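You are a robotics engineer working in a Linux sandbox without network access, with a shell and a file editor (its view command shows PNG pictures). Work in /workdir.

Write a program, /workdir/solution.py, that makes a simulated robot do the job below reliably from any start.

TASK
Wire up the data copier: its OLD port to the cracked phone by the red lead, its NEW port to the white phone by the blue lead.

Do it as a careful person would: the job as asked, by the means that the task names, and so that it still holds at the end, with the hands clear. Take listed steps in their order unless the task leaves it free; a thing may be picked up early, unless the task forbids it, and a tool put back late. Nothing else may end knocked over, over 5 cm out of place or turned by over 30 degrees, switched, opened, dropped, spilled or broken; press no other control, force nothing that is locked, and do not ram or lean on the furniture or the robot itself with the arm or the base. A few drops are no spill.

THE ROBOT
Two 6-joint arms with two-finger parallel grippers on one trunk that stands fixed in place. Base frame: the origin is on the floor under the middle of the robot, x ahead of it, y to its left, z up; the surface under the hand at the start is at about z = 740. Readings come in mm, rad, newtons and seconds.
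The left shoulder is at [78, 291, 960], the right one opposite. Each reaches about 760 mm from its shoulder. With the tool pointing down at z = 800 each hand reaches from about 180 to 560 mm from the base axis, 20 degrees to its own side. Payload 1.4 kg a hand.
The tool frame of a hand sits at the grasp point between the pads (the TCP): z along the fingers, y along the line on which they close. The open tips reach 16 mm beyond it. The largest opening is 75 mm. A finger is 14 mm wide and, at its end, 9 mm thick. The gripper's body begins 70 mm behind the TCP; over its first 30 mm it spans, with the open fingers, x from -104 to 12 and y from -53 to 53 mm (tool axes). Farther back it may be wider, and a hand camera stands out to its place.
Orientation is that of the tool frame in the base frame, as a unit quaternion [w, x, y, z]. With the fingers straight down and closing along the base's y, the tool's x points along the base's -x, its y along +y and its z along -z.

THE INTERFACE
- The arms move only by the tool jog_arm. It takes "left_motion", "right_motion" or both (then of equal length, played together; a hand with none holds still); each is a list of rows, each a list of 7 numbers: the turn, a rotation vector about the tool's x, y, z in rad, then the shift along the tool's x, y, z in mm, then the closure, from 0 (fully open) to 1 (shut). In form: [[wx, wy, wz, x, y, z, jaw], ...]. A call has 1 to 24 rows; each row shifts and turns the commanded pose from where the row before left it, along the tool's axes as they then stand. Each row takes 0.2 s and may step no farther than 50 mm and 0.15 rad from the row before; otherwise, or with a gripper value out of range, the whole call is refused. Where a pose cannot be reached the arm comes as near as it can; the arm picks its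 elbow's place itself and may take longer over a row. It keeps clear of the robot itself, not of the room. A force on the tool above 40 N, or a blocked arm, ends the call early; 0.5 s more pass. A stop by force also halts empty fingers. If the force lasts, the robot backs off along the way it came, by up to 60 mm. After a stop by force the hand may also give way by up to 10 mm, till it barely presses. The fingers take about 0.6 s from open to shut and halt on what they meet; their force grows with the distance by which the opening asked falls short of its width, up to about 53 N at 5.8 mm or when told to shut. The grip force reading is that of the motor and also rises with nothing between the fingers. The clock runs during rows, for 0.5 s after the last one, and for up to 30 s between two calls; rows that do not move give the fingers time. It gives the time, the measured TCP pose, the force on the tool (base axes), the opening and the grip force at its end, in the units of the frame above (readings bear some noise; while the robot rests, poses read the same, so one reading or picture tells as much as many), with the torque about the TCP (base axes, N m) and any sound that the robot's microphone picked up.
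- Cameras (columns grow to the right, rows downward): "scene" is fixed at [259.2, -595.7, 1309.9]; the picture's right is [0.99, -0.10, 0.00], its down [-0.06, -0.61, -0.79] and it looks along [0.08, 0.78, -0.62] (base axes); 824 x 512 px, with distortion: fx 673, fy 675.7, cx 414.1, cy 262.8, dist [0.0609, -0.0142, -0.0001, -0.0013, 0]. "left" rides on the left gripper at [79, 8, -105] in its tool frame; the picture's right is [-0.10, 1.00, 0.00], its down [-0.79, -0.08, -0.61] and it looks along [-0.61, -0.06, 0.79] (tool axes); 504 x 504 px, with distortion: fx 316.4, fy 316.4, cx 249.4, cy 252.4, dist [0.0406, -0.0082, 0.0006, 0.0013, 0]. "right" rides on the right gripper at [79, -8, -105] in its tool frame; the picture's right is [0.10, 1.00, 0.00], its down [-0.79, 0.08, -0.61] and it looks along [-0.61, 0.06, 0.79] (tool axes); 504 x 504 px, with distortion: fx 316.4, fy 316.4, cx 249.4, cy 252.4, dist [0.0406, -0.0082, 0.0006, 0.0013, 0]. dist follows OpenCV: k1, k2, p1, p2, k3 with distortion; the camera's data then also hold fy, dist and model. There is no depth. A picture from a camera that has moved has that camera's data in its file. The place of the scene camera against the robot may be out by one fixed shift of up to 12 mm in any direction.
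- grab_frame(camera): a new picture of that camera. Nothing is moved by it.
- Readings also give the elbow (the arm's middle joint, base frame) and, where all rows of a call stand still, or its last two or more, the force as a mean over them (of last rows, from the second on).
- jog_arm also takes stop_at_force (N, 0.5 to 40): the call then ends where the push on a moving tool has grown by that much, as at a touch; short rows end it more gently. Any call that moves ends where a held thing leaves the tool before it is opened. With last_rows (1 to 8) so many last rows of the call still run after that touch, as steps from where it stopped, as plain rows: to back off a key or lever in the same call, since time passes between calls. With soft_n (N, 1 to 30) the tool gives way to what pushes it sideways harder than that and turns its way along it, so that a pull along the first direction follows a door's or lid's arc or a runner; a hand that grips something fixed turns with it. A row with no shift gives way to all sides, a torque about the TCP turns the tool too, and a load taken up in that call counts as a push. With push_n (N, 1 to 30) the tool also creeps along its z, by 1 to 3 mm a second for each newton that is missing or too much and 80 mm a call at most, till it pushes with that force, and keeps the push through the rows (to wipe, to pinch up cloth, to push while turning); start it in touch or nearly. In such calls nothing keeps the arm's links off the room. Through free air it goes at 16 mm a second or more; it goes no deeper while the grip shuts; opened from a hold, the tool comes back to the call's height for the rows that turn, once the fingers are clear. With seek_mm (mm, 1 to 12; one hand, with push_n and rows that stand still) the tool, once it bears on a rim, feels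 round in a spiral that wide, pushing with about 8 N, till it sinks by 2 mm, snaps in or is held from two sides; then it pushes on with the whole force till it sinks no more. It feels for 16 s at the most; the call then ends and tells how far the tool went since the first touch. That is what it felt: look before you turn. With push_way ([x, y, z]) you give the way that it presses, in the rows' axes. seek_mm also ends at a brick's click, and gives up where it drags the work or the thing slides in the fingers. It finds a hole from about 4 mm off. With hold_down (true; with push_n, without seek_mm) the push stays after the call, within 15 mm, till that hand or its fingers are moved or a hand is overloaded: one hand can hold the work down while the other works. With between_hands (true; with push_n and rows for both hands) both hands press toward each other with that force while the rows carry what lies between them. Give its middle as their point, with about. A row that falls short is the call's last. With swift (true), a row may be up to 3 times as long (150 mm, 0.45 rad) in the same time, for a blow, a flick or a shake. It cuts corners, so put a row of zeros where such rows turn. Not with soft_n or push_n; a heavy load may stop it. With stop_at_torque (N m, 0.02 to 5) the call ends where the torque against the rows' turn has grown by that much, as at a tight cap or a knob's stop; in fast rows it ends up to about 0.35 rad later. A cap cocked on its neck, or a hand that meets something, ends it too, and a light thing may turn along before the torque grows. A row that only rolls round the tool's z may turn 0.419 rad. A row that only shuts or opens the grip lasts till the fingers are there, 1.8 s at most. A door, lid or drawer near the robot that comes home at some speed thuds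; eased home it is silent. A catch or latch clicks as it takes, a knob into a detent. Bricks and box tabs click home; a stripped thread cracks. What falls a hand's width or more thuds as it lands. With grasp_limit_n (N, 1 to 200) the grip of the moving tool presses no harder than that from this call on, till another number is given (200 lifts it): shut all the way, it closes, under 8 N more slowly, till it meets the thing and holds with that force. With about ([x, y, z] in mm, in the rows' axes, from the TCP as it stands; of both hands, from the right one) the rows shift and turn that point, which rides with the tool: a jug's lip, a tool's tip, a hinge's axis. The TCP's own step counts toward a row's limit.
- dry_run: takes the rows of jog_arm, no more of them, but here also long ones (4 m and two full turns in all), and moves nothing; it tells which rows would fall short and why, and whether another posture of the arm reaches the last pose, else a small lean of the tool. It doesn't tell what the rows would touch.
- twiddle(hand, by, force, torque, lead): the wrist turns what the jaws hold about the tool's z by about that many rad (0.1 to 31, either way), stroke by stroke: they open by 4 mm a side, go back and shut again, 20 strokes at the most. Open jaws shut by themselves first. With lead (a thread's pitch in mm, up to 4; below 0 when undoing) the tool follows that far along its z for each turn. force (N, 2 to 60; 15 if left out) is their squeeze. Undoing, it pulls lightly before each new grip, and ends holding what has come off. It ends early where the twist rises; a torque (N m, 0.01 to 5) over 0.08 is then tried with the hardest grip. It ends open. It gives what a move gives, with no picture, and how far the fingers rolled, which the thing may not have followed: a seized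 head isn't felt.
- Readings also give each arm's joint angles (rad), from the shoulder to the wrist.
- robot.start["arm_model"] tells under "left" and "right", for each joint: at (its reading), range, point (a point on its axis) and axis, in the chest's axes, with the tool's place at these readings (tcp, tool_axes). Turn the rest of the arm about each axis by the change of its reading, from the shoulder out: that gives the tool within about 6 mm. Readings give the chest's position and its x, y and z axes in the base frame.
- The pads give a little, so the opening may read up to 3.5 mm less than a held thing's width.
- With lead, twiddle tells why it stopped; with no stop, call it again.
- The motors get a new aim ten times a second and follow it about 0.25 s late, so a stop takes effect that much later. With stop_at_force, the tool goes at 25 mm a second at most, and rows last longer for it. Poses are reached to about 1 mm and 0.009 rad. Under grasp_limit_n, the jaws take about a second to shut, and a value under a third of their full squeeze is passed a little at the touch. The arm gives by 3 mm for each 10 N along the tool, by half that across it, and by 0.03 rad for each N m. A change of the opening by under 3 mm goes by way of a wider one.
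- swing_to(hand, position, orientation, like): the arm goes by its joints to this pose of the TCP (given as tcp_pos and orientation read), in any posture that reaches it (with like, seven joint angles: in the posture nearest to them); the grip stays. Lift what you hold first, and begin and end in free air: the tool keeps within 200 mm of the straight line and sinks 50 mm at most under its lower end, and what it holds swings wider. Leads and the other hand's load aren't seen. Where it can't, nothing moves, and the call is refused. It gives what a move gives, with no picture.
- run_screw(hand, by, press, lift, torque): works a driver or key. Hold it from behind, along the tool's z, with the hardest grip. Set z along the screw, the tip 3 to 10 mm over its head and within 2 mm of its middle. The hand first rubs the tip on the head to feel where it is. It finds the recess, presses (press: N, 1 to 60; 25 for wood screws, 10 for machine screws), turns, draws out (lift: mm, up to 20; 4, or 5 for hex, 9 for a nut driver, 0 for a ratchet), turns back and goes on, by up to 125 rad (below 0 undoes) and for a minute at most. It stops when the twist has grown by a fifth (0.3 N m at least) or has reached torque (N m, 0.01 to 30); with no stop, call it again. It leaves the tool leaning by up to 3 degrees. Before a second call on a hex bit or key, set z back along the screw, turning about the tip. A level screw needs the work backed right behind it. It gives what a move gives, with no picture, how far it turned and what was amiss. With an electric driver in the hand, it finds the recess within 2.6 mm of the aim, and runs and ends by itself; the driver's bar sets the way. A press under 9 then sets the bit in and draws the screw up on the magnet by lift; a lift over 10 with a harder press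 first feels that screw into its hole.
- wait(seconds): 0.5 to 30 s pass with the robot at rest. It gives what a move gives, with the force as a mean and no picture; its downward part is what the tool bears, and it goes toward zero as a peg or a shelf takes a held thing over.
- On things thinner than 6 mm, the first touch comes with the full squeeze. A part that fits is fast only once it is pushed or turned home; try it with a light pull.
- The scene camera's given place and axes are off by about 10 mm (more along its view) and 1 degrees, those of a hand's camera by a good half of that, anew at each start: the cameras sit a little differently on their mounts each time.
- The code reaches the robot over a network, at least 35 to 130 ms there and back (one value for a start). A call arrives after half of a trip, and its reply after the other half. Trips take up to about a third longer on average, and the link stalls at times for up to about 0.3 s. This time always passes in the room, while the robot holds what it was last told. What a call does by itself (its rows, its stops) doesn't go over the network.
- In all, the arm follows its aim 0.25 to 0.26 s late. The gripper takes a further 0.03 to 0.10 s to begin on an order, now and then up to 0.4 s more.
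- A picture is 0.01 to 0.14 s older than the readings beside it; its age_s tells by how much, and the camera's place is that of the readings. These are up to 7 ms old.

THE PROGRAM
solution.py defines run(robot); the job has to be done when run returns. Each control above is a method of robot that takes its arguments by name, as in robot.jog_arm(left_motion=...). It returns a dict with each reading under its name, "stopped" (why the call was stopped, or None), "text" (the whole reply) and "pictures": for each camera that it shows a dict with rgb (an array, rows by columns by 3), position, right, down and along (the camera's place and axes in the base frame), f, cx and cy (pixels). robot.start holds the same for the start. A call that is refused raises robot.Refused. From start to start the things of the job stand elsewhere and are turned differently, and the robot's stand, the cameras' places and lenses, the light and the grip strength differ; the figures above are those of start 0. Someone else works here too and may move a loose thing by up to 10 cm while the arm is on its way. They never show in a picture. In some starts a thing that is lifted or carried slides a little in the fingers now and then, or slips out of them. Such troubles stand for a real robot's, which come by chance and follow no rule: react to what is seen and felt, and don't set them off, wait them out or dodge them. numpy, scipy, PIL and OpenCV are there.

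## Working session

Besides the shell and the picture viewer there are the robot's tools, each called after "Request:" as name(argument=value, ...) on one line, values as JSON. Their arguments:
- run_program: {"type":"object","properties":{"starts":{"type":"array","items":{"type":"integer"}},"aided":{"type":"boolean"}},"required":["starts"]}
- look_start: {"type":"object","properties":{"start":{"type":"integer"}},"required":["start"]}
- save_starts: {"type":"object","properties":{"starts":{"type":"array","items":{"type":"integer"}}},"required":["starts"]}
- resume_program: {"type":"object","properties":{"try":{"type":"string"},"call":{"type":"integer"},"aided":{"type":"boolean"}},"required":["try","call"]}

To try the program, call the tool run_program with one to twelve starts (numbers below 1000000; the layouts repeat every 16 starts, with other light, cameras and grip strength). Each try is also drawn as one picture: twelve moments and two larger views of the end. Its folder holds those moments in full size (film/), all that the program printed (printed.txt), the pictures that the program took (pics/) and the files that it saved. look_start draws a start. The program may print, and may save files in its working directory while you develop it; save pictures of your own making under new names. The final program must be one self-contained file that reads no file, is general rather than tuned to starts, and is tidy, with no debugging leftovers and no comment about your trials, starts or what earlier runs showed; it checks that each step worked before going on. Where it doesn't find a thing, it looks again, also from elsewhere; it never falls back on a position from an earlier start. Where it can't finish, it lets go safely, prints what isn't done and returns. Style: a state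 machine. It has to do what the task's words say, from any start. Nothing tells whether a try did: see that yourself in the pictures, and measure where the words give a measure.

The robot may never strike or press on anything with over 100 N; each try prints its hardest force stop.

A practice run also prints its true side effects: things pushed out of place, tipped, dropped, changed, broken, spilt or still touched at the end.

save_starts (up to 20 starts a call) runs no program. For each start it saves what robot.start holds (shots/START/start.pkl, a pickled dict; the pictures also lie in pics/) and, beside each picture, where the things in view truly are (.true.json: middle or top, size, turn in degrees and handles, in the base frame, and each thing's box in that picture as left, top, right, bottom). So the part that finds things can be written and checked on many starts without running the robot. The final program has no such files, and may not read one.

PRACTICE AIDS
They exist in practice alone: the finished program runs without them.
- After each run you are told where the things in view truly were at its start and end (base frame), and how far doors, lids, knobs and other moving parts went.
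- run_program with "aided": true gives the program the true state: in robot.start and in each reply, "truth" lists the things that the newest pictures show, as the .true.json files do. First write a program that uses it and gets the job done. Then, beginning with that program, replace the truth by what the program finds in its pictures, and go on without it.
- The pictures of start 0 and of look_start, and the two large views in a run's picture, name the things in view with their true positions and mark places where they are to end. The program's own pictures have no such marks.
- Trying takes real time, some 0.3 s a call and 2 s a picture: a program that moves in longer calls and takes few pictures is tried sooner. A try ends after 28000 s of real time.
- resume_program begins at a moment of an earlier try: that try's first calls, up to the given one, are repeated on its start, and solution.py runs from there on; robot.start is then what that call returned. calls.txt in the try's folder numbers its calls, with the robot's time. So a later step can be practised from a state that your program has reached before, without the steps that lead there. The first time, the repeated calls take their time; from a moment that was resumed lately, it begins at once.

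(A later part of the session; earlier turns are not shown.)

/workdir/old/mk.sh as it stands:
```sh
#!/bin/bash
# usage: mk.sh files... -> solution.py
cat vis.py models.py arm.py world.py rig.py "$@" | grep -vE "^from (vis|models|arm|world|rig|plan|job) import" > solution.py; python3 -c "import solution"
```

```bash
cd /workdir && cat > st1.py <<'E'
# estimated pitch of the held plug against the truth
import glob,re,sys,numpy as np
for d in sorted(sum([glob.glob(f'runs/{a}_*') for a in sys.argv[1:]],[])):
    cur=None;rows=[]
    def flush():
        if rows:
            r=np.array(rows);e=r[:,0]-(90-r[:,1])*-1
            print(d[5:],cur,' '.join(f'{a:.0f}' for a in e[:22]),'| sc',' '.join(f'{100*a:.0f}' for a in r[:22,2]))
    for l in open(d+'/dev.txt'):
        m=re.search(r'grip (\w+) (\w+) plug (\w+) tilt (\S+) turn (\S+)',l)
        if m:flush();rows=[];cur=f'{m[1][0]}{m[2][0]} {m[3][0]}{m[4]}/{m[5]}'
        m=re.search(r'tip \[(.*?)\] H \[.*?\] \S+ \S+ (\S+) F \[.*?\] (\d+)',l)
        if m and cur[0]=='s':
            v=list(map(float,m[1].split()))
            if abs(v[5])<20:rows.append((v[4],float(m[3]),float(m[2])))
    flush()
E
python3 st1.py 022 023 024
```

```text
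022_start0 sr l28/0 2 -0 -0 0 -0 -0 -0 -0 -0 -2 -2 -0 1 2 | sc 91 90 87 84 83 86 88 88 84 84 88 87 86 86
022_start0 sb r4/0 -0 0 -0 0 -0 -0 0 -12 6 6 6 6 7 7 7 8 | sc 87 89 85 91 91 92 92 92 92 92 92 92 92 92 92 92
022_start12 sr l28/0 1 1 0 -1 -1 -2 -1 -1 -2 -2 -2 -2 0 0 | sc 91 90 91 84 84 89 88 88 87 87 88 89 90 90
022_start12 sb l22/-25 1 -2 -1 -1 0 0 0 0 0 0 -7 0 -2 -2 -2 -2 -4 -3 -2 -2 -1 -2 | sc 78 83 83 83 84 79 82 79 79 81 89 90 89 89 89 89 89 89 87 90 90 90
022_start13 sr l28/0 -0 -0 0 -0 1 0 0 0 0 -1 0 2 2 | sc 92 85 88 90 89 89 89 89 88 89 92 92 92
022_start13 sb r8/-25 0 -0 -0 -0 -0 0 1 1 -7 5 5 4 7 7 | sc 87 89 92 90 86 89 89 84 91 92 92 76 92 92
022_start2 sr l28/0 2 -0 -0 1 -0 -2 -2 -2 -1 -3 -3 -3 -3 -3 -3 -3 -2 1 | sc 85 90 90 85 90 90 88 87 83 82 89 88 89 89 89 78 91 91
023_start13 sr l28/0 -0 -0 0 0 0 0 2 0 0 0 2 4 4 | sc 91 82 91 89 81 87 88 88 88 87 90 90 90
023_start13 sb r15/-25 -7 3 3 3 3 0 0 0 0 0 4 2 | sc 85 91 90 92 91 91 91 91 90 79 75 81
023_start2 sr l28/0 2 -0 -0 0 -0 0 -2 -2 -0 -1 -2 -2 2 0 | sc 80 89 79 86 87 86 86 86 87 86 87 85 86 87
023_start2 sb r8/0 -0 0 -0 0 0 -2 -2 -2 -2 -2 -2 -2 -2 -2 0 0 | sc 86 92 86 88 92 92 92 92 92 90 92 92 92 93 93 93
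023_start4 sr l28/0 4 0 1 1 -0 0 0 0 -1 0 2 2 | sc 85 89 89 90 82 88 87 87 87 90 90 90
023_start4 sb l8/0 2 | sc 88
023_start4 sb r4/155 0 | sc 72
023_start4 sb r8/0 -0 -1 0 0 -2 0 0 0 0 0 0 -0 -2 0 1 | sc 91 91 91 91 91 92 91 92 92 91 91 91 91 92 92
023_start6 sr l28/0 -0 0 0 -0 -0 -2 -2 -0 -0 -2 -2 -2 -2 -2 -2 0 -0 | sc 93 85 92 89 91 90 90 90 90 90 90 90 90 90 92 92 92
024_start15 sr l28/0 1 -0 -6 0 2 1 1 1 0 0 0 0 0 0 -2 2 2 | sc 83 91 83 91 85 90 89 89 89 89 89 89 89 89 92 92 92
024_start15 sb r8/-20 0 -1 -1 -1 0 -2 -1 -1 -1 -1 -1 -1 -1 -2 -2 0 0 | sc 87 93 93 93 93 93 93 93 93 93 93 93 93 93 93 93 93
024_start4 sr l28/0 0 0 0 1 -0 -0 -0 -0 0 0 0 0 0 0 -0 2 2 2 1 2 3 2 | sc 86 91 83 88 90 91 90 90 91 90 91 91 90 90 90 90 89 89 89 91 91 91
024_start4 sb l28/-25 -0 | sc 84
024_start4 sb r8/-20 0 1 1 1 1 -4 -2 -2 -2 -2 -4 -2 -2 -2 -4 -4 -4 -4 -2 -2 | sc 85 92 89 90 92 81 86 86 92 80 83 89 89 89 86 89 88 82 82 82
024_start5 sr l28/0 2 2 0 -0 -0 -0 0 0 -0 -0 -0 -0 -0 -0 2 2 | sc 92 90 89 84 90 90 89 89 89 89 87 89 89 90 90 90
024_start5 sb r15/-20 -1 -1 -1 -1 -1 -4 -3 -4 -3 -3 -4 -3 -1 -7 | sc 85 88 92 92 91 83 83 83 83 80 80 77 78 92
024_start6 sr l28/0 -0 1 -0 1 -0 -0 -0 -0 -0 -0 -0 -1 -1 1 1 | sc 90 91 84 87 90 90 90 90 90 89 88 89 90 91 91
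024_start6 sb r0/0 0 -0 0 -0 1 -8 6 7 7 7 8 9 10 10 14 16 | sc 80 90 90 85 88 93 92 93 92 93 93 93 93 93 92 93
024_start6 sb r8/0 -0 -0 -1 -0 0 -1 -0 0 0 0 -0 -1 -2 -1 -2 0 0 | sc 84 90 91 94 91 91 91 91 91 91 84 93 88 88 89 86 87
024_start8 sr l46/-20 -5 2 1 1 1 0 -1 -1 -1 -1 2 1 | sc 89 90 91 87 91 90 90 90 91 91 91 91
```

```bash
cd /workdir; ls; wc -l *.py; cat mk.sh
```

```text
arm.py
ba.py
ba2.py
cal0.py
calls.py
crops.py
dev.py
e1.py
e1r.py
e2r.py
e3r.py
ev.sh
exp.sh
explib.py
geo.py
job.py
mk.sh
models.py
mont.py
off.py
old
pic.py
pics
plan.py
plot.py
rig.py
runs
seg.sh
shapes.py
shots
show.py
sight.py
solution.py
st1.py
start0
t1.py
t10.py
t11.py
t12.py
t13.py
t14.py
t15.py
t16.py
t17.py
t18.py
t19.py
t2.py
t20.py
t21.py
t22.py
t23.py
t24.py
t25.py
t26.py
t27.py
t28.py
t29.py
t3.py
t30.py
t31.py
t32.py
t33.py
t34.py
t4.py
t5.py
t6.py
t7.py
t8.py
t9.py
tmp
torq.py
tr.py
trace.py.txt
vis.py
world.py
x1.py
x2.py
    42 arm.py
    51 ba.py
    89 ba2.py
    19 cal0.py
    11 calls.py
    13 crops.py
    30 dev.py
    87 e1.py
    14 e1r.py
    22 e2r.py
    28 e3r.py
    36 explib.py
    13 geo.py
   391 job.py
    65 models.py
    14 mont.py
    34 off.py
    13 pic.py
   285 plan.py
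    14 plot.py
    80 rig.py
    52 shapes.py
    17 show.py
   210 sight.py
  1527 solution.py
    16 st1.py
    16 t1.py
    15 t10.py
    13 t11.py
    20 t12.py
    18 t13.py
    19 t14.py
    10 t15.py
    12 t16.py
    14 t17.py
    21 t18.py
    14 t19.py
    25 t2.py
    15 t20.py
     9 t21.py
     9 t22.py
    19 t23.py
    13 t24.py
    15 t25.py
    15 t26.py
    27 t27.py
    20 t28.py
    12 t29.py
     8 t3.py
    10 t30.py
     6 t31.py
    14 t32.py
    10 t33.py
    13 t34.py
    23 t4.py
    21 t5.py
    11 t6.py
    31 t7.py
    13 t8.py
    14 t9.py
    17 torq.py
    11 tr.py
   213 vis.py
   194 world.py
    22 x1.py
    14 x2.py
  4169 total
#!/bin/bash
# usage: mk.sh [extra files] -> solution.py (development build with trace + Spy)
cat trace.py.txt vis.py models.py arm.py world.py sight.py plan.py rig.py job.py "$@" dev.py | grep -vE "^from (vis|models|arm|world|sight|rig|plan|job) import" > solution.py; python3 -c "import solution"
```

```bash
cd /workdir; cat job.py
```

```text
from rig import *

ROUNDS = 7       # times that a plug may be taken up
TOUCH = 3.0      # N with which a tip feels for its port
TUG = 3.0        # N of the light pull that tries a plug
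ROLL, PITCH, YAW = 2 * DEGREE * np.eye(3)
PUSHES = ((12, PITCH), (14, YAW), (14, ROLL), (16, PITCH), (18, YAW), (18, ROLL), (20, PITCH), (23, YAW), (23, PITCH))


class Job:
    """A state machine: each state is a method that gives the next state."""

    def __init__(self, robot):
        self.robot, self.world = robot, World(robot.start)
        self.hands = {side: Hand(robot, self.world, side) for side in SIDES}
        self.name = self.grip = self.hold = self.towing = None
        self.rounds, self.setbacks, self.faults, self.hands_seen = dict.fromkeys(PLUGS, 0), 0, [], set()

    def run(self, state):
        while state:
            try:
                trace.state(self, state)
                state = state()
            except (Setback, self.robot.Refused) as setback:
                print(f'{self.name or "survey"}: {setback}')
                trace('SETBACK', setback)
                self.setbacks += 1
                state = self.recover if self.setbacks < 10 else self.report

    # Looking

    @property
    def hand(self):
        return self.hands[self.world.side]

    def use(self, side):
        """Puts this arm to work, with the other one out of its way."""
        if side != self.world.side:
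            self.hand.travel(REST[self.world.side])
            self.world.side = side

    def study(self, picture):
        """Learns from a picture of the hand at work where its camera and the devices are."""
        world = self.world
        if world.side not in self.hands_seen and not world.held and sight_hand(world, picture):
            self.hands_seen.add(world.side)
        register(world, picture)
        if not self.surveyed():
            sight_devices(world, picture)
        return picture

    def surveyed(self):
        return all(name in self.world.poses for name in DEVICES)

    def look(self):
        side = self.world.side
        return self.study(Picture(self.robot.grab_frame(camera=side)['pictures'][side]))

    def views(self, points, distance=250, each=1):
        """Takes pictures of these points on the table, one after the other."""
        for point in points:
            sides = sorted(SIDES, key=lambda side: side != self.world.side)
            for side, tool in islice(view_poses(self.world, np.r_[point[:2], TABLE_Z], distance, sides), each):
                self.use(side)
                self.hand.jaw = 0.0
                self.hand.go(tool)
                yield self.look()

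    def find(self, name):
        """Looks for a plug: where it was last seen, in its port, then all along the devices."""
        world, port = self.world, self.world.port(name)
        last = world.poses.setdefault(name, laid_flat(port @ frame((-100, 0, 0)), PLUGS[name].kind))
        places = [(x, y, 0) for x in (-110, -20, -200) for y in (0, 120, -120, 240, -240)]
        for picture in self.views([last[:3, 3], *apply(port, places)]):
            if name in sight_lying(world, picture, PLUGS[name].colour) or self.sight_in_port(picture, name):
                return True
        return False

    def sight_in_port(self, picture, name):
        return sight_near(self.world, picture, name, self.world.port(name) @ frame((-2, 0, 0)), IN_PORT)

    def seen_home(self, picture, name):
        """Whether the picture shows this plug all the way in its port."""
        world = self.world
        if not self.sight_in_port(picture, name):
            return False
        depth, *_, yaw = offset(world.port(name), world.poses[name])
        trace('  home', name, trace.score, deg(offset(world.port(name), world.poses[name])))
        return depth > -1.4 and abs(yaw) < 2.5 * DEGREE

    # Holding

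    def gripping(self):
        return bool(self.world.held) and self.hand.width > PLUGS[self.name].kind.width / 2

    def check_grip(self):
        if not self.gripping():
            raise Setback('the plug is not between the fingers')

    def watch(self, must_see=False):
        """Measures the held plug against the devices; gives the place of its tip."""
        self.check_grip()
        world = self.world
        if not sight_held(world, self.look(), self.hold) and must_see:
            raise Setback('the plug is not seen in the fingers')
        if np.linalg.norm(offset(self.hold, world.poses[self.name]) * (1, 0, 1, 0, 30, 0)) > 2.5:
            trace('  slid', deg(offset(self.hold, world.poses[self.name])))
            self.hold = world.poses[self.name]
        trace.held(self)
        return self.tip_place()

    def held_grip(self):
        return Grip(self.world.side, inverse(self.world.poses[self.name]))

    def tip(self):
        """The tip of the held plug in the tool frame."""
        return apply(self.world.poses[self.name], (PLUGS[self.name].kind.shell_length, 0, 0))

    def tip_place(self):
        """Where the tip is against the port's mouth: how deep, how far left and how high."""
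        return apply(inverse(self.world.port(self.name)) @ self.world.tool(), self.tip())

    def at_port(self):
        place = self.tip_place()
        return place[0] > -3 and np.abs(place).max() < 15

    def aim(self, place, lean=(0, 0, 0)):
        return port_pose(self.world, self.name, self.held_grip(), place, lean)

    def pressing(self, place, newtons, lean=(0, 0, 0)):
        """The command under which the tip, at this place, pushes along the port."""
        return self.hand.command_for(self.aim(place, lean), newtons * self.world.port(self.name)[:3, 0], self.tip())

    def rock(self, place, newtons, lean):
        """Pushes while rocking the plug to and fro about its tip, then eases off."""
        way = [self.pressing(place, newtons, way * lean) for way in (0, 1, 1, -1, -1, 1, 1, -1, -1, 0)]
        self.hand.play(way + [self.pressing(place, TOUCH)], 45)
        trace('  rock', newtons, lean.argmax(), np.array(place))

    def snapped(self):
        return self.hand.heard.rfind('snap') > self.hand.heard.rfind('pop')

    def let_go(self):
        """Opens the fingers and lifts them off the plug."""
        world, hand = self.world, self.hand
        if world.held:
            pose, world.held = world.pose(self.name), None
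            world.place(self.name, pose, LYING)
        hand.set_opening(max(hand.width, PLUGS[self.name].kind.width + 14))
        hand.steer(raised(world.tool(), 35), 12)

    def rank(self, name):
        """The red lead goes first, and of a lead the end with less room, since moving one end moves the other."""
        return PLUGS[name].colour != RED, self.world.port(name)[0, 3]

    def too_early(self):
        """Whether the other end of the lead at hand is to go in before this one."""
        partner = PLUGS[self.name].partner
        return partner not in self.world.seated and self.rank(partner) < self.rank(self.name) and self.rounds[partner] < ROUNDS

    # States

    def begin(self):
        """Reads the start's pictures and moves the left arm aside."""
        for self.world.side in ('right', 'left'):
            self.study(Picture(self.robot.start['pictures'][self.world.side]))
        self.use('right')
        return self.survey

    def survey(self):
        """Finds the three devices, and measures from above how near they stand to the arms' plate."""
        world = self.world
        self.use('right')
        self.hand.go(OVERVIEW)
        picture = self.look()
        sight_plate(world, picture)
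        if self.surveyed():
            for colour in (RED, BLUE):
                sight_lying(world, picture, colour)
            return self.choose
        scene = Picture(self.robot.start['pictures']['scene'])
        hints = [pose[:3, 3] for pose in copier_guesses(scene, scene.told)]
        for _ in self.views(hints + list(product((420, 560), (0, -200, 200))), 340, each=2):
            if self.surveyed():
                return self.survey
        print('The copier and the two phones were not all found.')
        return self.withdraw

    def choose(self):
        """Takes the next plug."""
        for name in sorted(PLUGS, key=self.rank):
            if name not in self.world.seated and self.rounds[name] < ROUNDS:
                self.name, self.grip, self.setbacks = name, None, 0
                self.rounds[name] += 1
                return self.locate
        return self.inspect

    def locate(self):
        """Finds the lead's loose plugs and a grip. One that is out of reach is to be drawn out by the other."""
        world = self.world
        unseen = [end for end in (PLUGS[self.name].partner, self.name) if end not in world.seated and not self.find(end)]
        self.name, self.grip, self.towing = plan_take(world, self.name, unseen, self.faults)
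        world.seated.discard(self.name)
        if not self.grip:
            raise Setback('neither end of the lead can be taken')
        trace.grip(self)
        if self.grip.side != world.side:
            self.use(self.grip.side)
            self.find(self.name)
        return self.grasp

    def grasp(self):
        """Comes down on the plug, looking again at each step, and takes it."""
        world, name, kind = self.world, self.name, PLUGS[self.name].kind
        self.use(self.grip.side)
        hand, on_table = self.hand, world.poses[name][2, 3] < TABLE_Z + 20
        pose, low = laid_flat(world.poses[name], kind) if on_table else world.poses[name], -1.5 * on_table
        hand.jaw = 1 - OPEN / 75
        hand.go(raised(pose @ self.grip.tool, 55))
        for height in (30, 12, low, low, 5, low, 5, low, None):
            picture, before = self.look(), pose
            seen = sight_near(world, picture, name, pose, LYING if on_table else IN_PORT, 12)
            if not seen and name not in sight_lying(world, picture, PLUGS[name].colour):
                raise Setback('the plug is no longer where it was')
            pose = laid_flat(world.poses[name], kind) if on_table else world.poses[name]
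            if np.linalg.norm(offset(before, pose) * (1, 1, 0, 0, 0, 60)) > 25:
                raise Setback('the plug has been moved')
            miss = (inverse(pose) @ world.tool() - self.grip.tool)[:3, 3]
            trace('  miss', miss, trace.fit, trace.score)
            trace.plug(world, name)
            if height is None or (np.abs(miss) < (1.8, 4, 1.2)).all():
                break
            hand.steer(raised(pose @ self.grip.tool, height))
        if (np.abs(miss) > (5, 7, 3.5)).any():
            raise Setback('the hand does not get to the plug')
        hand.set_opening(0)
        self.hold, world.held = squared(inverse(world.tool()) @ pose, inverse(self.grip.tool)), name
        world.place(name, self.hold, IN_HAND)
        trace('  width', hand.width)
        self.check_grip()
        if not on_table:
            return self.draw_out
        hand.steer(raised(world.tool(), 30))
        self.watch(must_see=True)
        return self.tow

    def tow(self):
        """Draws the lead's other end, if it is stranded, out to where a hand can take it."""
        tow, self.towing = self.towing, None
        if tow:
            trace('  tow to', apply(inverse(self.world.poses['copier']), [tow.goal[:3, 3], tow.arrival[:3, 3]]).ravel())
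            self.hand.go(tow.goal @ self.grip.tool, 15)
            self.world.poses[PLUGS[self.name].partner] = tow.arrival
            self.watch()
        return self.set_down if self.too_early() else self.carry

    def carry(self):
        """Brings the tip before the port in steps that shrink, so that the joints' friction is learned."""
        self.hand.heard = ''
        for place in APPROACH:
            if not can_insert(self.world, self.name, self.held_grip(), gap=-2.0, spare=0.04):
                return self.set_down
            if place == APPROACH[0]:
                self.hand.go(self.aim(place), 20)
            else:
                self.hand.steer(self.aim(place))
            self.watch()
        return self.enter

    def enter(self):
        """Slides the tip over the face, pressing lightly, till it sinks into the port."""
        aim = np.zeros(3)
        for turn in range(16):
            self.hand.play([self.pressing(aim, TOUCH)], 8)
            place = self.watch()
            if np.abs(place[1:]).max() < 1.4:
                self.rock(aim, 7 if place[0] < 2.5 else 10, (PITCH, YAW)[turn % 2])
                place = self.watch()
                if place[0] > 3.5:
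                    return self.seat
            if np.abs(place[1:]).max() > 6:
                break
            aim[1:] -= np.clip(2 * place[1:], -3, 3)
        raise Setback('the tip did not find the port')

    def seat(self):
        """Rocks the plug home, pushing harder each time, and once more after it has snapped in."""
        place = self.tip_place()
        for newtons, lean in PUSHES:
            last = self.snapped()
            self.rock((place[0] + 1, 0, 0), newtons, lean)
            place = self.watch()
            if place[0] < 3 or np.abs(place[1:]).max() > 2.5:
                raise Setback('the tip has left the port')
            if last and self.snapped():
                return self.release
        if not self.snapped() and place[0] < PLUGS[self.name].kind.shell_length - 0.8:
            raise Setback('the plug did not snap in')
        return self.release

    def release(self):
        """Tries the plug with a light pull, lets go of it and sees that it stays."""
        world, depth = self.world, self.tip_place()[0]
        self.hand.heard = ''
        self.hand.play([self.pressing((depth, 0, 0), newtons) for newtons in (-TUG, -TUG, 0)], 15)
        if 'pop' in self.hand.heard or self.watch()[0] < depth - 2:
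            raise Setback('the plug came out again')
        self.let_go()
        if self.seen_home(self.look(), self.name) or any(self.seen_home(picture, self.name) for picture in self.views([world.port(self.name)[:3, 3]], 200, 2)):
            world.poses[self.name] = world.port(self.name)
            world.seated.add(self.name)
        return self.choose

    def draw_out(self):
        """Draws the held plug back from its port."""
        for newtons in (0, 6, 10, 14, 18):
            self.hand.play([self.pressing((-8, 0, 0), -newtons)], 10)
            if self.watch()[0] < -3:
                self.hand.steer(self.aim(APPROACH[0]))
                return self.tow if self.setbacks < 2 else self.set_down
        raise Setback('the plug does not come out')

    def set_down(self):
        """Lays the plug where a better grip can be taken, or else where it leaves the lead's other end in peace."""
        world, hand, grip = self.world, self.hand, self.held_grip()
        places = chain(handy_places(world, self.name), table_places(world, self.name))
        if self.too_early():
            here, there = world.pose(self.name)[:2, 3], world.poses[PLUGS[self.name].partner][:2, 3]
            wanted = there + LEAD_WIDTH * (here - there) / np.linalg.norm(here - there)
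            places = [place for place in table_places(world, self.name) if np.linalg.norm(place[:2, 3] - there) > 0.9 * LEAD_WIDTH]
            places.sort(key=lambda place: np.linalg.norm(place[:2, 3] - wanted))
        place = next((place for place in places if can_grasp(world, self.name, place, grip, 2)), None)
        if place is None:
            raise Setback('there is no place to lay the plug')
        trace('  lay at', deg(offset(world.port(self.name), place)))
        hand.go(raised(place @ grip.tool, 20), 20)
        for height in (8, 0):
            self.watch()
            hand.steer(raised(place @ self.held_grip().tool, height))
        self.let_go()
        return self.choose

    def recover(self):
        """After a setback: tries the port once more, then lays the plug down; an empty hand rises and starts anew."""
        if not self.surveyed():
            return self.survey
        if self.grip and self.setbacks == 1:
            self.faults.append(self.grip)
        if self.gripping() and self.setbacks < 5:
            if self.at_port():
                return self.draw_out
            return self.tow if self.setbacks < 2 else self.set_down
        if self.name:
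            self.let_go()
        return self.choose

    def inspect(self):
        """Looks once more at each plug that was pushed home, and takes up again any that is not."""
        world, sure = self.world, set()
        for name in PLUGS:
            for picture in self.views([world.port(name)[:3, 3]] if name in world.seated - sure else [], 200, 3):
                if self.seen_home(picture, name):
                    sure.add(name)
                    break
        undone, world.seated = world.seated - sure, sure
        return self.choose if undone else self.withdraw

    def withdraw(self):
        """Takes the hands clear."""
        self.hand.travel(REST[self.world.side])
        return self.report

    def report(self):
        for name, plug in PLUGS.items():
            if name not in self.world.seated:
                print(f'Not done: the {name} is not in the {plug.device}.')
        if len(self.world.seated) == len(PLUGS):
            print('All four plugs are home.')


def squared(hold, meant):
    """A plug's pose in the tool frame once the fingers have centred it and turned it parallel to them."""
    across = np.array([0, np.sign(meant[1, 1]), 0])
    along = np.cross(across, hold[:3, 2])
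    along /= np.linalg.norm(along)
    return frame(hold[:3, 3] * (1, 0, 1), np.c_[along, across, np.cross(along, across)])


def run(robot):
    job = Job(robot)
    job.run(job.begin)
```

```bash
cd /workdir; cat plan.py
```

```text
from sight import *
from functools import lru_cache
from itertools import chain, islice, product

TILTS = (28, 34, 40, 22, 46, 15, 8, 4, 0, -8, -15, -22)  # of the fingers toward the plug's tip, the best first
REST = {'left': np.array([0.1, 0.0, 1.8, 1.3, 1.57, 0.0]), 'right': np.array([-1.4, 0.0, 1.7, 1.3, 1.57, 0.0])}
# A finger's outline (x, z, thickness) as it meets things, which is bulkier than it looks.
FINGER_STEPS = [(7, -58, 25), (7, -12.5, 10), (7, 17, 9), (-7, 17, 9), (-7, 5.3, 10), (-31.3, 5.3, 10), (-31.3, -12.5, 16),
                (-49.5, -12.5, 16), (-49.5, -32, 25), (-104, -32, 25), (-104, -58, 25)]
APPROACH = ((-10, 0, 18), (-8, 0, 7), (-6, 0, 1), (-4, 0, 0))  # places of the tip before its port
OPEN = 36.0        # the opening with which the fingers come down round a plug
LEAD_WIDTH = 170.0  # between a lead's plugs when it lies at ease
LEAD_SPAN = 315.0  # between a lead's plugs when one drags the other
Grip = namedtuple('Grip', 'side tool')  # which arm, and the tool's pose in the plug's frame
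Tow = namedtuple('Tow', 'goal arrival')  # the poses to which the held plug is taken and the other end is drawn


def leaning(position, yaw, tilt):
    """A tool pose with the fingers pointing down, leaning by tilt toward the direction yaw."""
    return frame(position, rotation((0, 0, yaw)) @ rotation((0, -tilt, 0)) @ np.diag([-1.0, 1, -1]))


OVERVIEW = leaning((310, -190, 960), -72 * DEGREE, -6 * DEGREE)  # from here the right camera sees the plate's edge and the table


def raised(pose, height):
    return frame((0, 0, height)) @ pose


def laid_flat(pose, kind):
    """The pose in which a plug would lie on the table under this one."""
    return level(*pose[:2, 3], TABLE_Z + kind.height / 2, yaw_of(pose))


def grips(kind):
    """Ways to hold a plug by its sides with the fingertips level with its underside, the best first."""
    for tilt, side in product(np.array(TILTS) * DEGREE, SIDES):
        sine, cosine = np.sin(tilt), np.cos(tilt)
        yield Grip(side, leaning((-kind.grip - 16 * sine, 0, 17 * cosine + 7 * abs(sine) - kind.height / 2), 0, tilt))


def turned(kind, ways, turns):
    """These grips, turned round the plug; the closing fingers will swing it into line with them."""
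    middle = frame((kind.length / 2, 0, 0))
    return [Grip(grip.side, inverse(middle) @ level(0, 0, 0, turn * DEGREE) @ middle @ grip.tool) for turn, grip in product(turns, ways)]


@lru_cache(maxsize=None)
def hand_balls(side, opening):
    """Balls (x, y, z, radius) in the tool frame that cover the fingers, and others for the rest of the hand."""
    def line(first, last, count, radius):
        return np.c_[np.linspace(first, last, count), np.full(count, radius)]
    fingers = []
    for way, outer in product((1, -1), (0, 1)):
        corners = [(x, way * (opening / 2 + outer * thickness), z) for x, z, thickness in FINGER_STEPS]
        fingers += [line(a, b, 10, 0) for a, b in zip(corners, corners[1:])]
    body = [line((-90, y, z), (0, y, z), 7, 12) for y in (-45, 45) for z in (-75, -90)]
    body += [line((-44, 0, -100), (-44, 0, -175), 5, 34), line((0, 0, -122), (70, 0, -122), 7, 12)]
    camera = frame((86, 8.5 if side == 'left' else -8.5, -114.5), rotation((0, -38 * DEGREE, 0)))
    body += [line(*apply(camera, [(x, -11, z), (x, 11, z)]), 4, 1) for x, z in product((-11, 0, 11), repeat=2)]
    return np.vstack(fingers), np.vstack(body)


def obstacles(world, side, ignored=None):
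    """Boxes (pose, lowest corner, highest corner) of which this arm must keep clear; the first two are the robot's.

    The last ones are the plugs that are home and the loop of a lead that has both its ends in.
    """
    other = SIDES[side == 'left']
    boxes = [(world.poses['plate'], (-170, -430, -900), (163, 425, -101)), (world.poses['plate'], (-60, -360, -101), (115, 360, 60)),
             (world.tool(other, REST[other]), (-120, -80, -300), (115, 80, 35))]
    if 'copier' in world.poses:
        boxes += [(world.poses['copier'], (0, -65, 0), (89, 65, 60)), (world.poses['copier'], (-600, 430, 0), (600, 600, 900))]
    for name in DEVICES[1:]:
        if name in world.poses:
            boxes += [(world.poses[name], (0, -38, 0), (156, 38, 40.7)), (world.poses[name], (66, -46, 0), (105, 46, 38))]
    for name in sorted(world.seated - {ignored}):
        boxes.append((world.poses[name], (-50, -9, -5), (0, 9, 5)))
        if PLUGS[name].partner in world.seated - {ignored}:
            right, left = sorted((0, offset(world.poses[name], world.poses[PLUGS[name].partner])[1]))
            boxes += [(world.poses[name], (-105, right - 3, -40), (0, left + 3, 0)),
                      (world.poses[name], (-145, right + 25, -40), (0, left - 25, -15))]
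    return boxes


def clearance(boxes, balls):
    gaps = []
    for pose, low, high in boxes:
        local = apply(inverse(pose), balls[:, :3])
        beyond = np.maximum(low - local, local - high)
        gaps.append((np.linalg.norm(beyond.clip(0), axis=1) + beyond.max(1).clip(max=0) - balls[:, 3]).min())
    return min(gaps)


def placed(tool, balls):
    return np.c_[apply(tool, balls[:, :3]), balls[:, 3]]


def hand_clearance(boxes, side, tool, opening):
    """The least gap between the hand and the boxes or the table; the fingertips may touch the table."""
    fingers, body = (placed(tool, balls) for balls in hand_balls(side, round(opening)))
    above = min((body[:, 2] - body[:, 3]).min() - TABLE_Z - 8, fingers[:, 2].min() - TABLE_Z + 8)
    return min(above, clearance(boxes, np.vstack([fingers, body])))


def arm_clearance(world, boxes, side, joints):
    """The least gap between forearm or wrist and the boxes, and between the hand and the robot itself.

    The robot guards its own body by the joints' readings, so the hand must be clear of the plate by these too.
    """
    guard = clearance(boxes[:2], placed(world.chains[side].pose(joints), hand_balls(side, 75)[1])) - 3
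    tool, links, _ = world.chains[side].walk(joints + world.joint_errors[side])
    own = np.linalg.norm(np.linspace(links[1], links[2], 8) - apply(tool, (86, 0, -114)), axis=1).min() - 65
    middles = apply(world.stand(side), np.vstack([np.linspace(links[2], links[3], 6), links[4]]))
    return min(guard, own, clearance(boxes, np.c_[middles, np.full(len(middles), 45)]))


def reachable(world, side, tools, opening, ignored=None, gap=1.0, spare=0.1):
    """Whether the arm can take all these tool poses, clear of everything and with some joint travel to spare.

    A nearly straight elbow counts as lack of travel, since the arm can then neither reach on nor measure well.
    """
    boxes, (low, high) = obstacles(world, side, ignored), world.chains[side].limits.T
    if any(hand_clearance(boxes, side, tool, opening) < gap for tool in tools):
        return False
    for tool in tools:
        joints, miss = world.joints_for(side, tool)
        if miss > 0.5 or min((joints - low).min(), (high - joints).min(), (joints[2] - 0.2) / 3) < spare:
            return False
        if arm_clearance(world, boxes, side, joints) < min(gap, 6):
            return False
    return True


def can_grasp(world, name, pose, grip, gap=4.0):
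    """Whether a plug at this pose can be taken, or let go, with this grip, and the plate does not hide it."""
    tool = pose @ grip.tool
    sight = np.linspace((tool @ world.poses[grip.side, 'mount'])[:3, 3], apply(pose, (-30, 0, 0)), 30)
    if clearance(obstacles(world, grip.side)[:1], np.c_[sight, np.zeros(30)]) < 0:
        return False
    return reachable(world, grip.side, [tool, raised(tool, 25), raised(tool, 55)], OPEN, name, gap)


def port_pose(world, name, grip, place, lean=(0, 0, 0)):
    """The tool pose that brings the tip to this place against the port's mouth, turned about the tip by lean."""
    return world.port(name) @ frame(place, rotation(lean)) @ frame((-PLUGS[name].kind.shell_length, 0, 0)) @ grip.tool


def can_insert(world, name, grip, gap=0.0, spare=0.1):
    """Whether a plug held with this grip can be pushed home and let go."""
    home, way = world.port(name) @ grip.tool, [port_pose(world, name, grip, place) for place in APPROACH]
    return reachable(world, grip.side, [home, *way, raised(home, 40)], 28, name, gap, spare)


def direct_grips(world, name):
    """The grips with which this plug can be pushed home: first those with room to spare, then the tight ones."""
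    ranked = []
    for grip in grips(PLUGS[name].kind):
        if can_insert(world, name, grip, -1.0):
            faults = [not can_insert(world, name, grip, gap, spare) for gap, spare in ((1, 0.1), (2.5, 0.1), (-1, 0.2))]
            ranked.append((sum(faults), grip))
    least = min((faults for faults, _ in ranked), default=0)
    return [grip for faults, grip in sorted(ranked, key=lambda entry: entry[0]) if faults <= least + 1]


def table_places(world, name):
    """Free places on the table in front of the devices, those in line with this plug's port first."""
    others = [apply(world.poses[other], (-25, 0, 0))[:2] for other in PLUGS if other != name and other in world.poses]
    places = [laid_flat(world.port(name) @ level(x, y, 0, turn * DEGREE), PLUGS[name].kind)
              for turn, x, y in product((0, -25, 25, -45, 45), (-60, -95, -130, -165, -185), range(-160, 200, 40))]
    places.sort(key=lambda place: np.linalg.norm(offset(world.port(name), place) * (1, 1, 0, 0, 0, 120)))
    return [place for place in places if all(np.linalg.norm(apply(place, (-15, 0, 0))[:2] - other) > 60 for other in others)]


def handy_places(world, name):
    """The places on the table from which the plug can be taken straight to its port."""
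    direct = direct_grips(world, name)
    for place in table_places(world, name):
        shifted = [place @ frame(step) for step in ((-10, 8, 0), (-10, -8, 0), (10, 0, 0))]
        if any(all(can_grasp(world, name, pose, grip) for pose in shifted) for grip in direct):
            yield place


def useful_grips(world, name, faults):
    """The grips for a plug where it is: first those that serve for its port, then those that can move it.

    Grips come last that are among the faults, the list of those with which something has gone wrong.
    """
    def blame(grip):
        return sum(grip.side == fault.side and np.allclose(grip.tool, fault.tool) for fault in faults)
    kind, pose, places = PLUGS[name].kind, world.poses[name], None
    for grip in sorted(turned(kind, direct_grips(world, name), (0, -20, 20)), key=blame):
        if can_grasp(world, name, pose, grip):
            yield grip
    for grip in sorted(turned(kind, grips(kind), (0, -25, 25, 180, 155, 205)), key=blame):
        if can_grasp(world, name, pose, grip):
            places = list(islice(handy_places(world, name), 16)) if places is None else places
            if any(can_grasp(world, name, place, grip, 6) for place in places):
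                yield grip


def cramped(world, name, pose):
    """Whether a plug at this pose lies too near the arms' plate for an easy grip."""
    return apply(inverse(world.poses['plate']) @ pose, (-PLUGS[name].kind.grip, 0, 0))[0] < 225


def tow_ways(world, stranded):
    """Ways to draw a plug by its lead into the middle of where it can be taken to its port, the surest first."""
    copier, kind, lies = world.poses['copier'], PLUGS[stranded].kind, world.poses[stranded][:3, 3]
    direct, ways = turned(kind, direct_grips(world, stranded)[:4], (0, -20, 20)), []
    places = [laid_flat(copier @ frame((x, y, 0)), kind) for x, y in product(range(-170, -20, 20), range(-240, 260, 20))]
    handy = [np.linalg.norm(place[:3, 3] - lies) < 280 and any(can_grasp(world, stranded, place, grip) for grip in direct) for place in places]
    sureness = cv2.blur(np.reshape(handy, (8, -1)).astype(float), (3, 3), borderType=cv2.BORDER_CONSTANT).ravel() * handy
    for place, sure in zip(places, sureness):
        drawn = np.linalg.norm(place[:3, 3] - lies)
        if sure > 0.3 and drawn > 70:
            cord = np.linspace(place[:3, 3], place[:3, 3] + (place[:3, 3] - lies) * LEAD_SPAN / drawn, 12)
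            x, y, _ = apply(inverse(copier), cord).T
            if np.ptp(x) < 0.6 * np.ptp(y) and x[-1] > -260 and not ((x > -12) & (np.abs(y) < 80)).any():
                yaws = yaw_of(copier) + np.sign(y[-1] - y[0]) * np.array([45, 20, 70, 0]) * DEGREE
                ways += [(drawn / 1000 - sure, Tow(level(*cord[-1, :2], TABLE_Z + 75, yaw), place)) for yaw in yaws]
    return [tow for _, tow in sorted(ways, key=lambda way: way[0])]


def plan_take(world, name, unseen, faults):
    """The next thing to do for this plug: which end of its lead to take, how, and whether that is to tow the other."""
    partner = PLUGS[name].partner
    tries = [(name, None), (partner, name)]
    if partner not in world.seated:
        if cramped(world, name, world.poses[name]):
            tries.reverse()
        if partner in unseen or not any(useful_grips(world, partner, faults)):
            tries.insert(0, (name, partner))
    for end, towed in tries:
        ways = [] if end in unseen else list(islice(useful_grips(world, end, faults), 8 if towed else 1))
        for tow, grip in product(tow_ways(world, towed) if towed and ways else [None], ways):
            if not tow or reachable(world, grip.side, [tow.goal @ grip.tool], 20, gap=10):
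                return end, grip, tow
    return name, None, None


def view_poses(world, point, distance, sides):
    """Arms and tool poses, one for each heading, that show a point on the table above the fingers."""
    ahead = yaw_of(world.poses['copier']) if 'copier' in world.poses else np.arctan2(point[1], point[0])
    for side, turn in product(sides, (0, -40, 40, -75, 75)):
        in_tool = apply(world.poses[side, 'mount'], (0, -0.3 * distance, distance))
        for tilt in (15, 28, 0, 40, -12):
            tool = leaning(point, ahead + turn * DEGREE, tilt * DEGREE) @ frame(-in_tool)
            if reachable(world, side, [tool], 75, gap=15):
                yield side, tool
                break


def route(world, side, goal, opening):
    """Joint waypoints by which the arm gets to the goal's joints, over whatever stands in the way."""
    boxes, (low, high) = obstacles(world, side), world.chains[side].limits.T

    def gap(joints):
        tool = world.tool(side, joints)
        gaps = [hand_clearance(boxes, side, tool, opening), arm_clearance(world, boxes, side, joints)]
        if world.held and side == world.side:
            gaps.append(clearance(boxes, np.c_[apply(tool @ world.poses[world.held], [(0, 0, 0), (6, 0, 0)]), (8, 6)]))
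        return min(gaps)

    def over(joints, height, out):
        tool = world.tool(side, joints)
        lifted = frame((out, 0, max(0, height - tool[2, 3]))) @ tool
        return np.clip(world.joints_for(side, lifted)[0], low + 0.03, high - 0.03)

    def margin(way):
        stops = [start] + way
        line = np.vstack([np.linspace(a, b, 12) for a, b in zip(stops, stops[1:])])
        gone = np.abs(line - start).max(1), np.abs(line - goal).max(1)
        wanted = np.minimum(10, np.minimum(gap(start) - 2 + 25 * gone[0], gap(goal) - 2 + 25 * gone[1]))
        return min(gap(joints) - least for joints, least in zip(line, wanted))

    start, tried = world.joints[side], []
    for height, out in product(TABLE_Z + np.array([62, 90, 130, 180, 240]), (0, 35, 80)):
        way = [over(start, TABLE_Z + 62, 0), over(start, height, out), over(goal, height, out), over(goal, TABLE_Z + 62, 0), goal]
        tried.append((margin(way), way))
        if tried[-1][0] >= 0:
            break
    trace.route = len(tried), round(max(m for m, _ in tried), 1)
    best, way = max(tried, key=lambda option: option[0])
    return way if best > -8 else None
```

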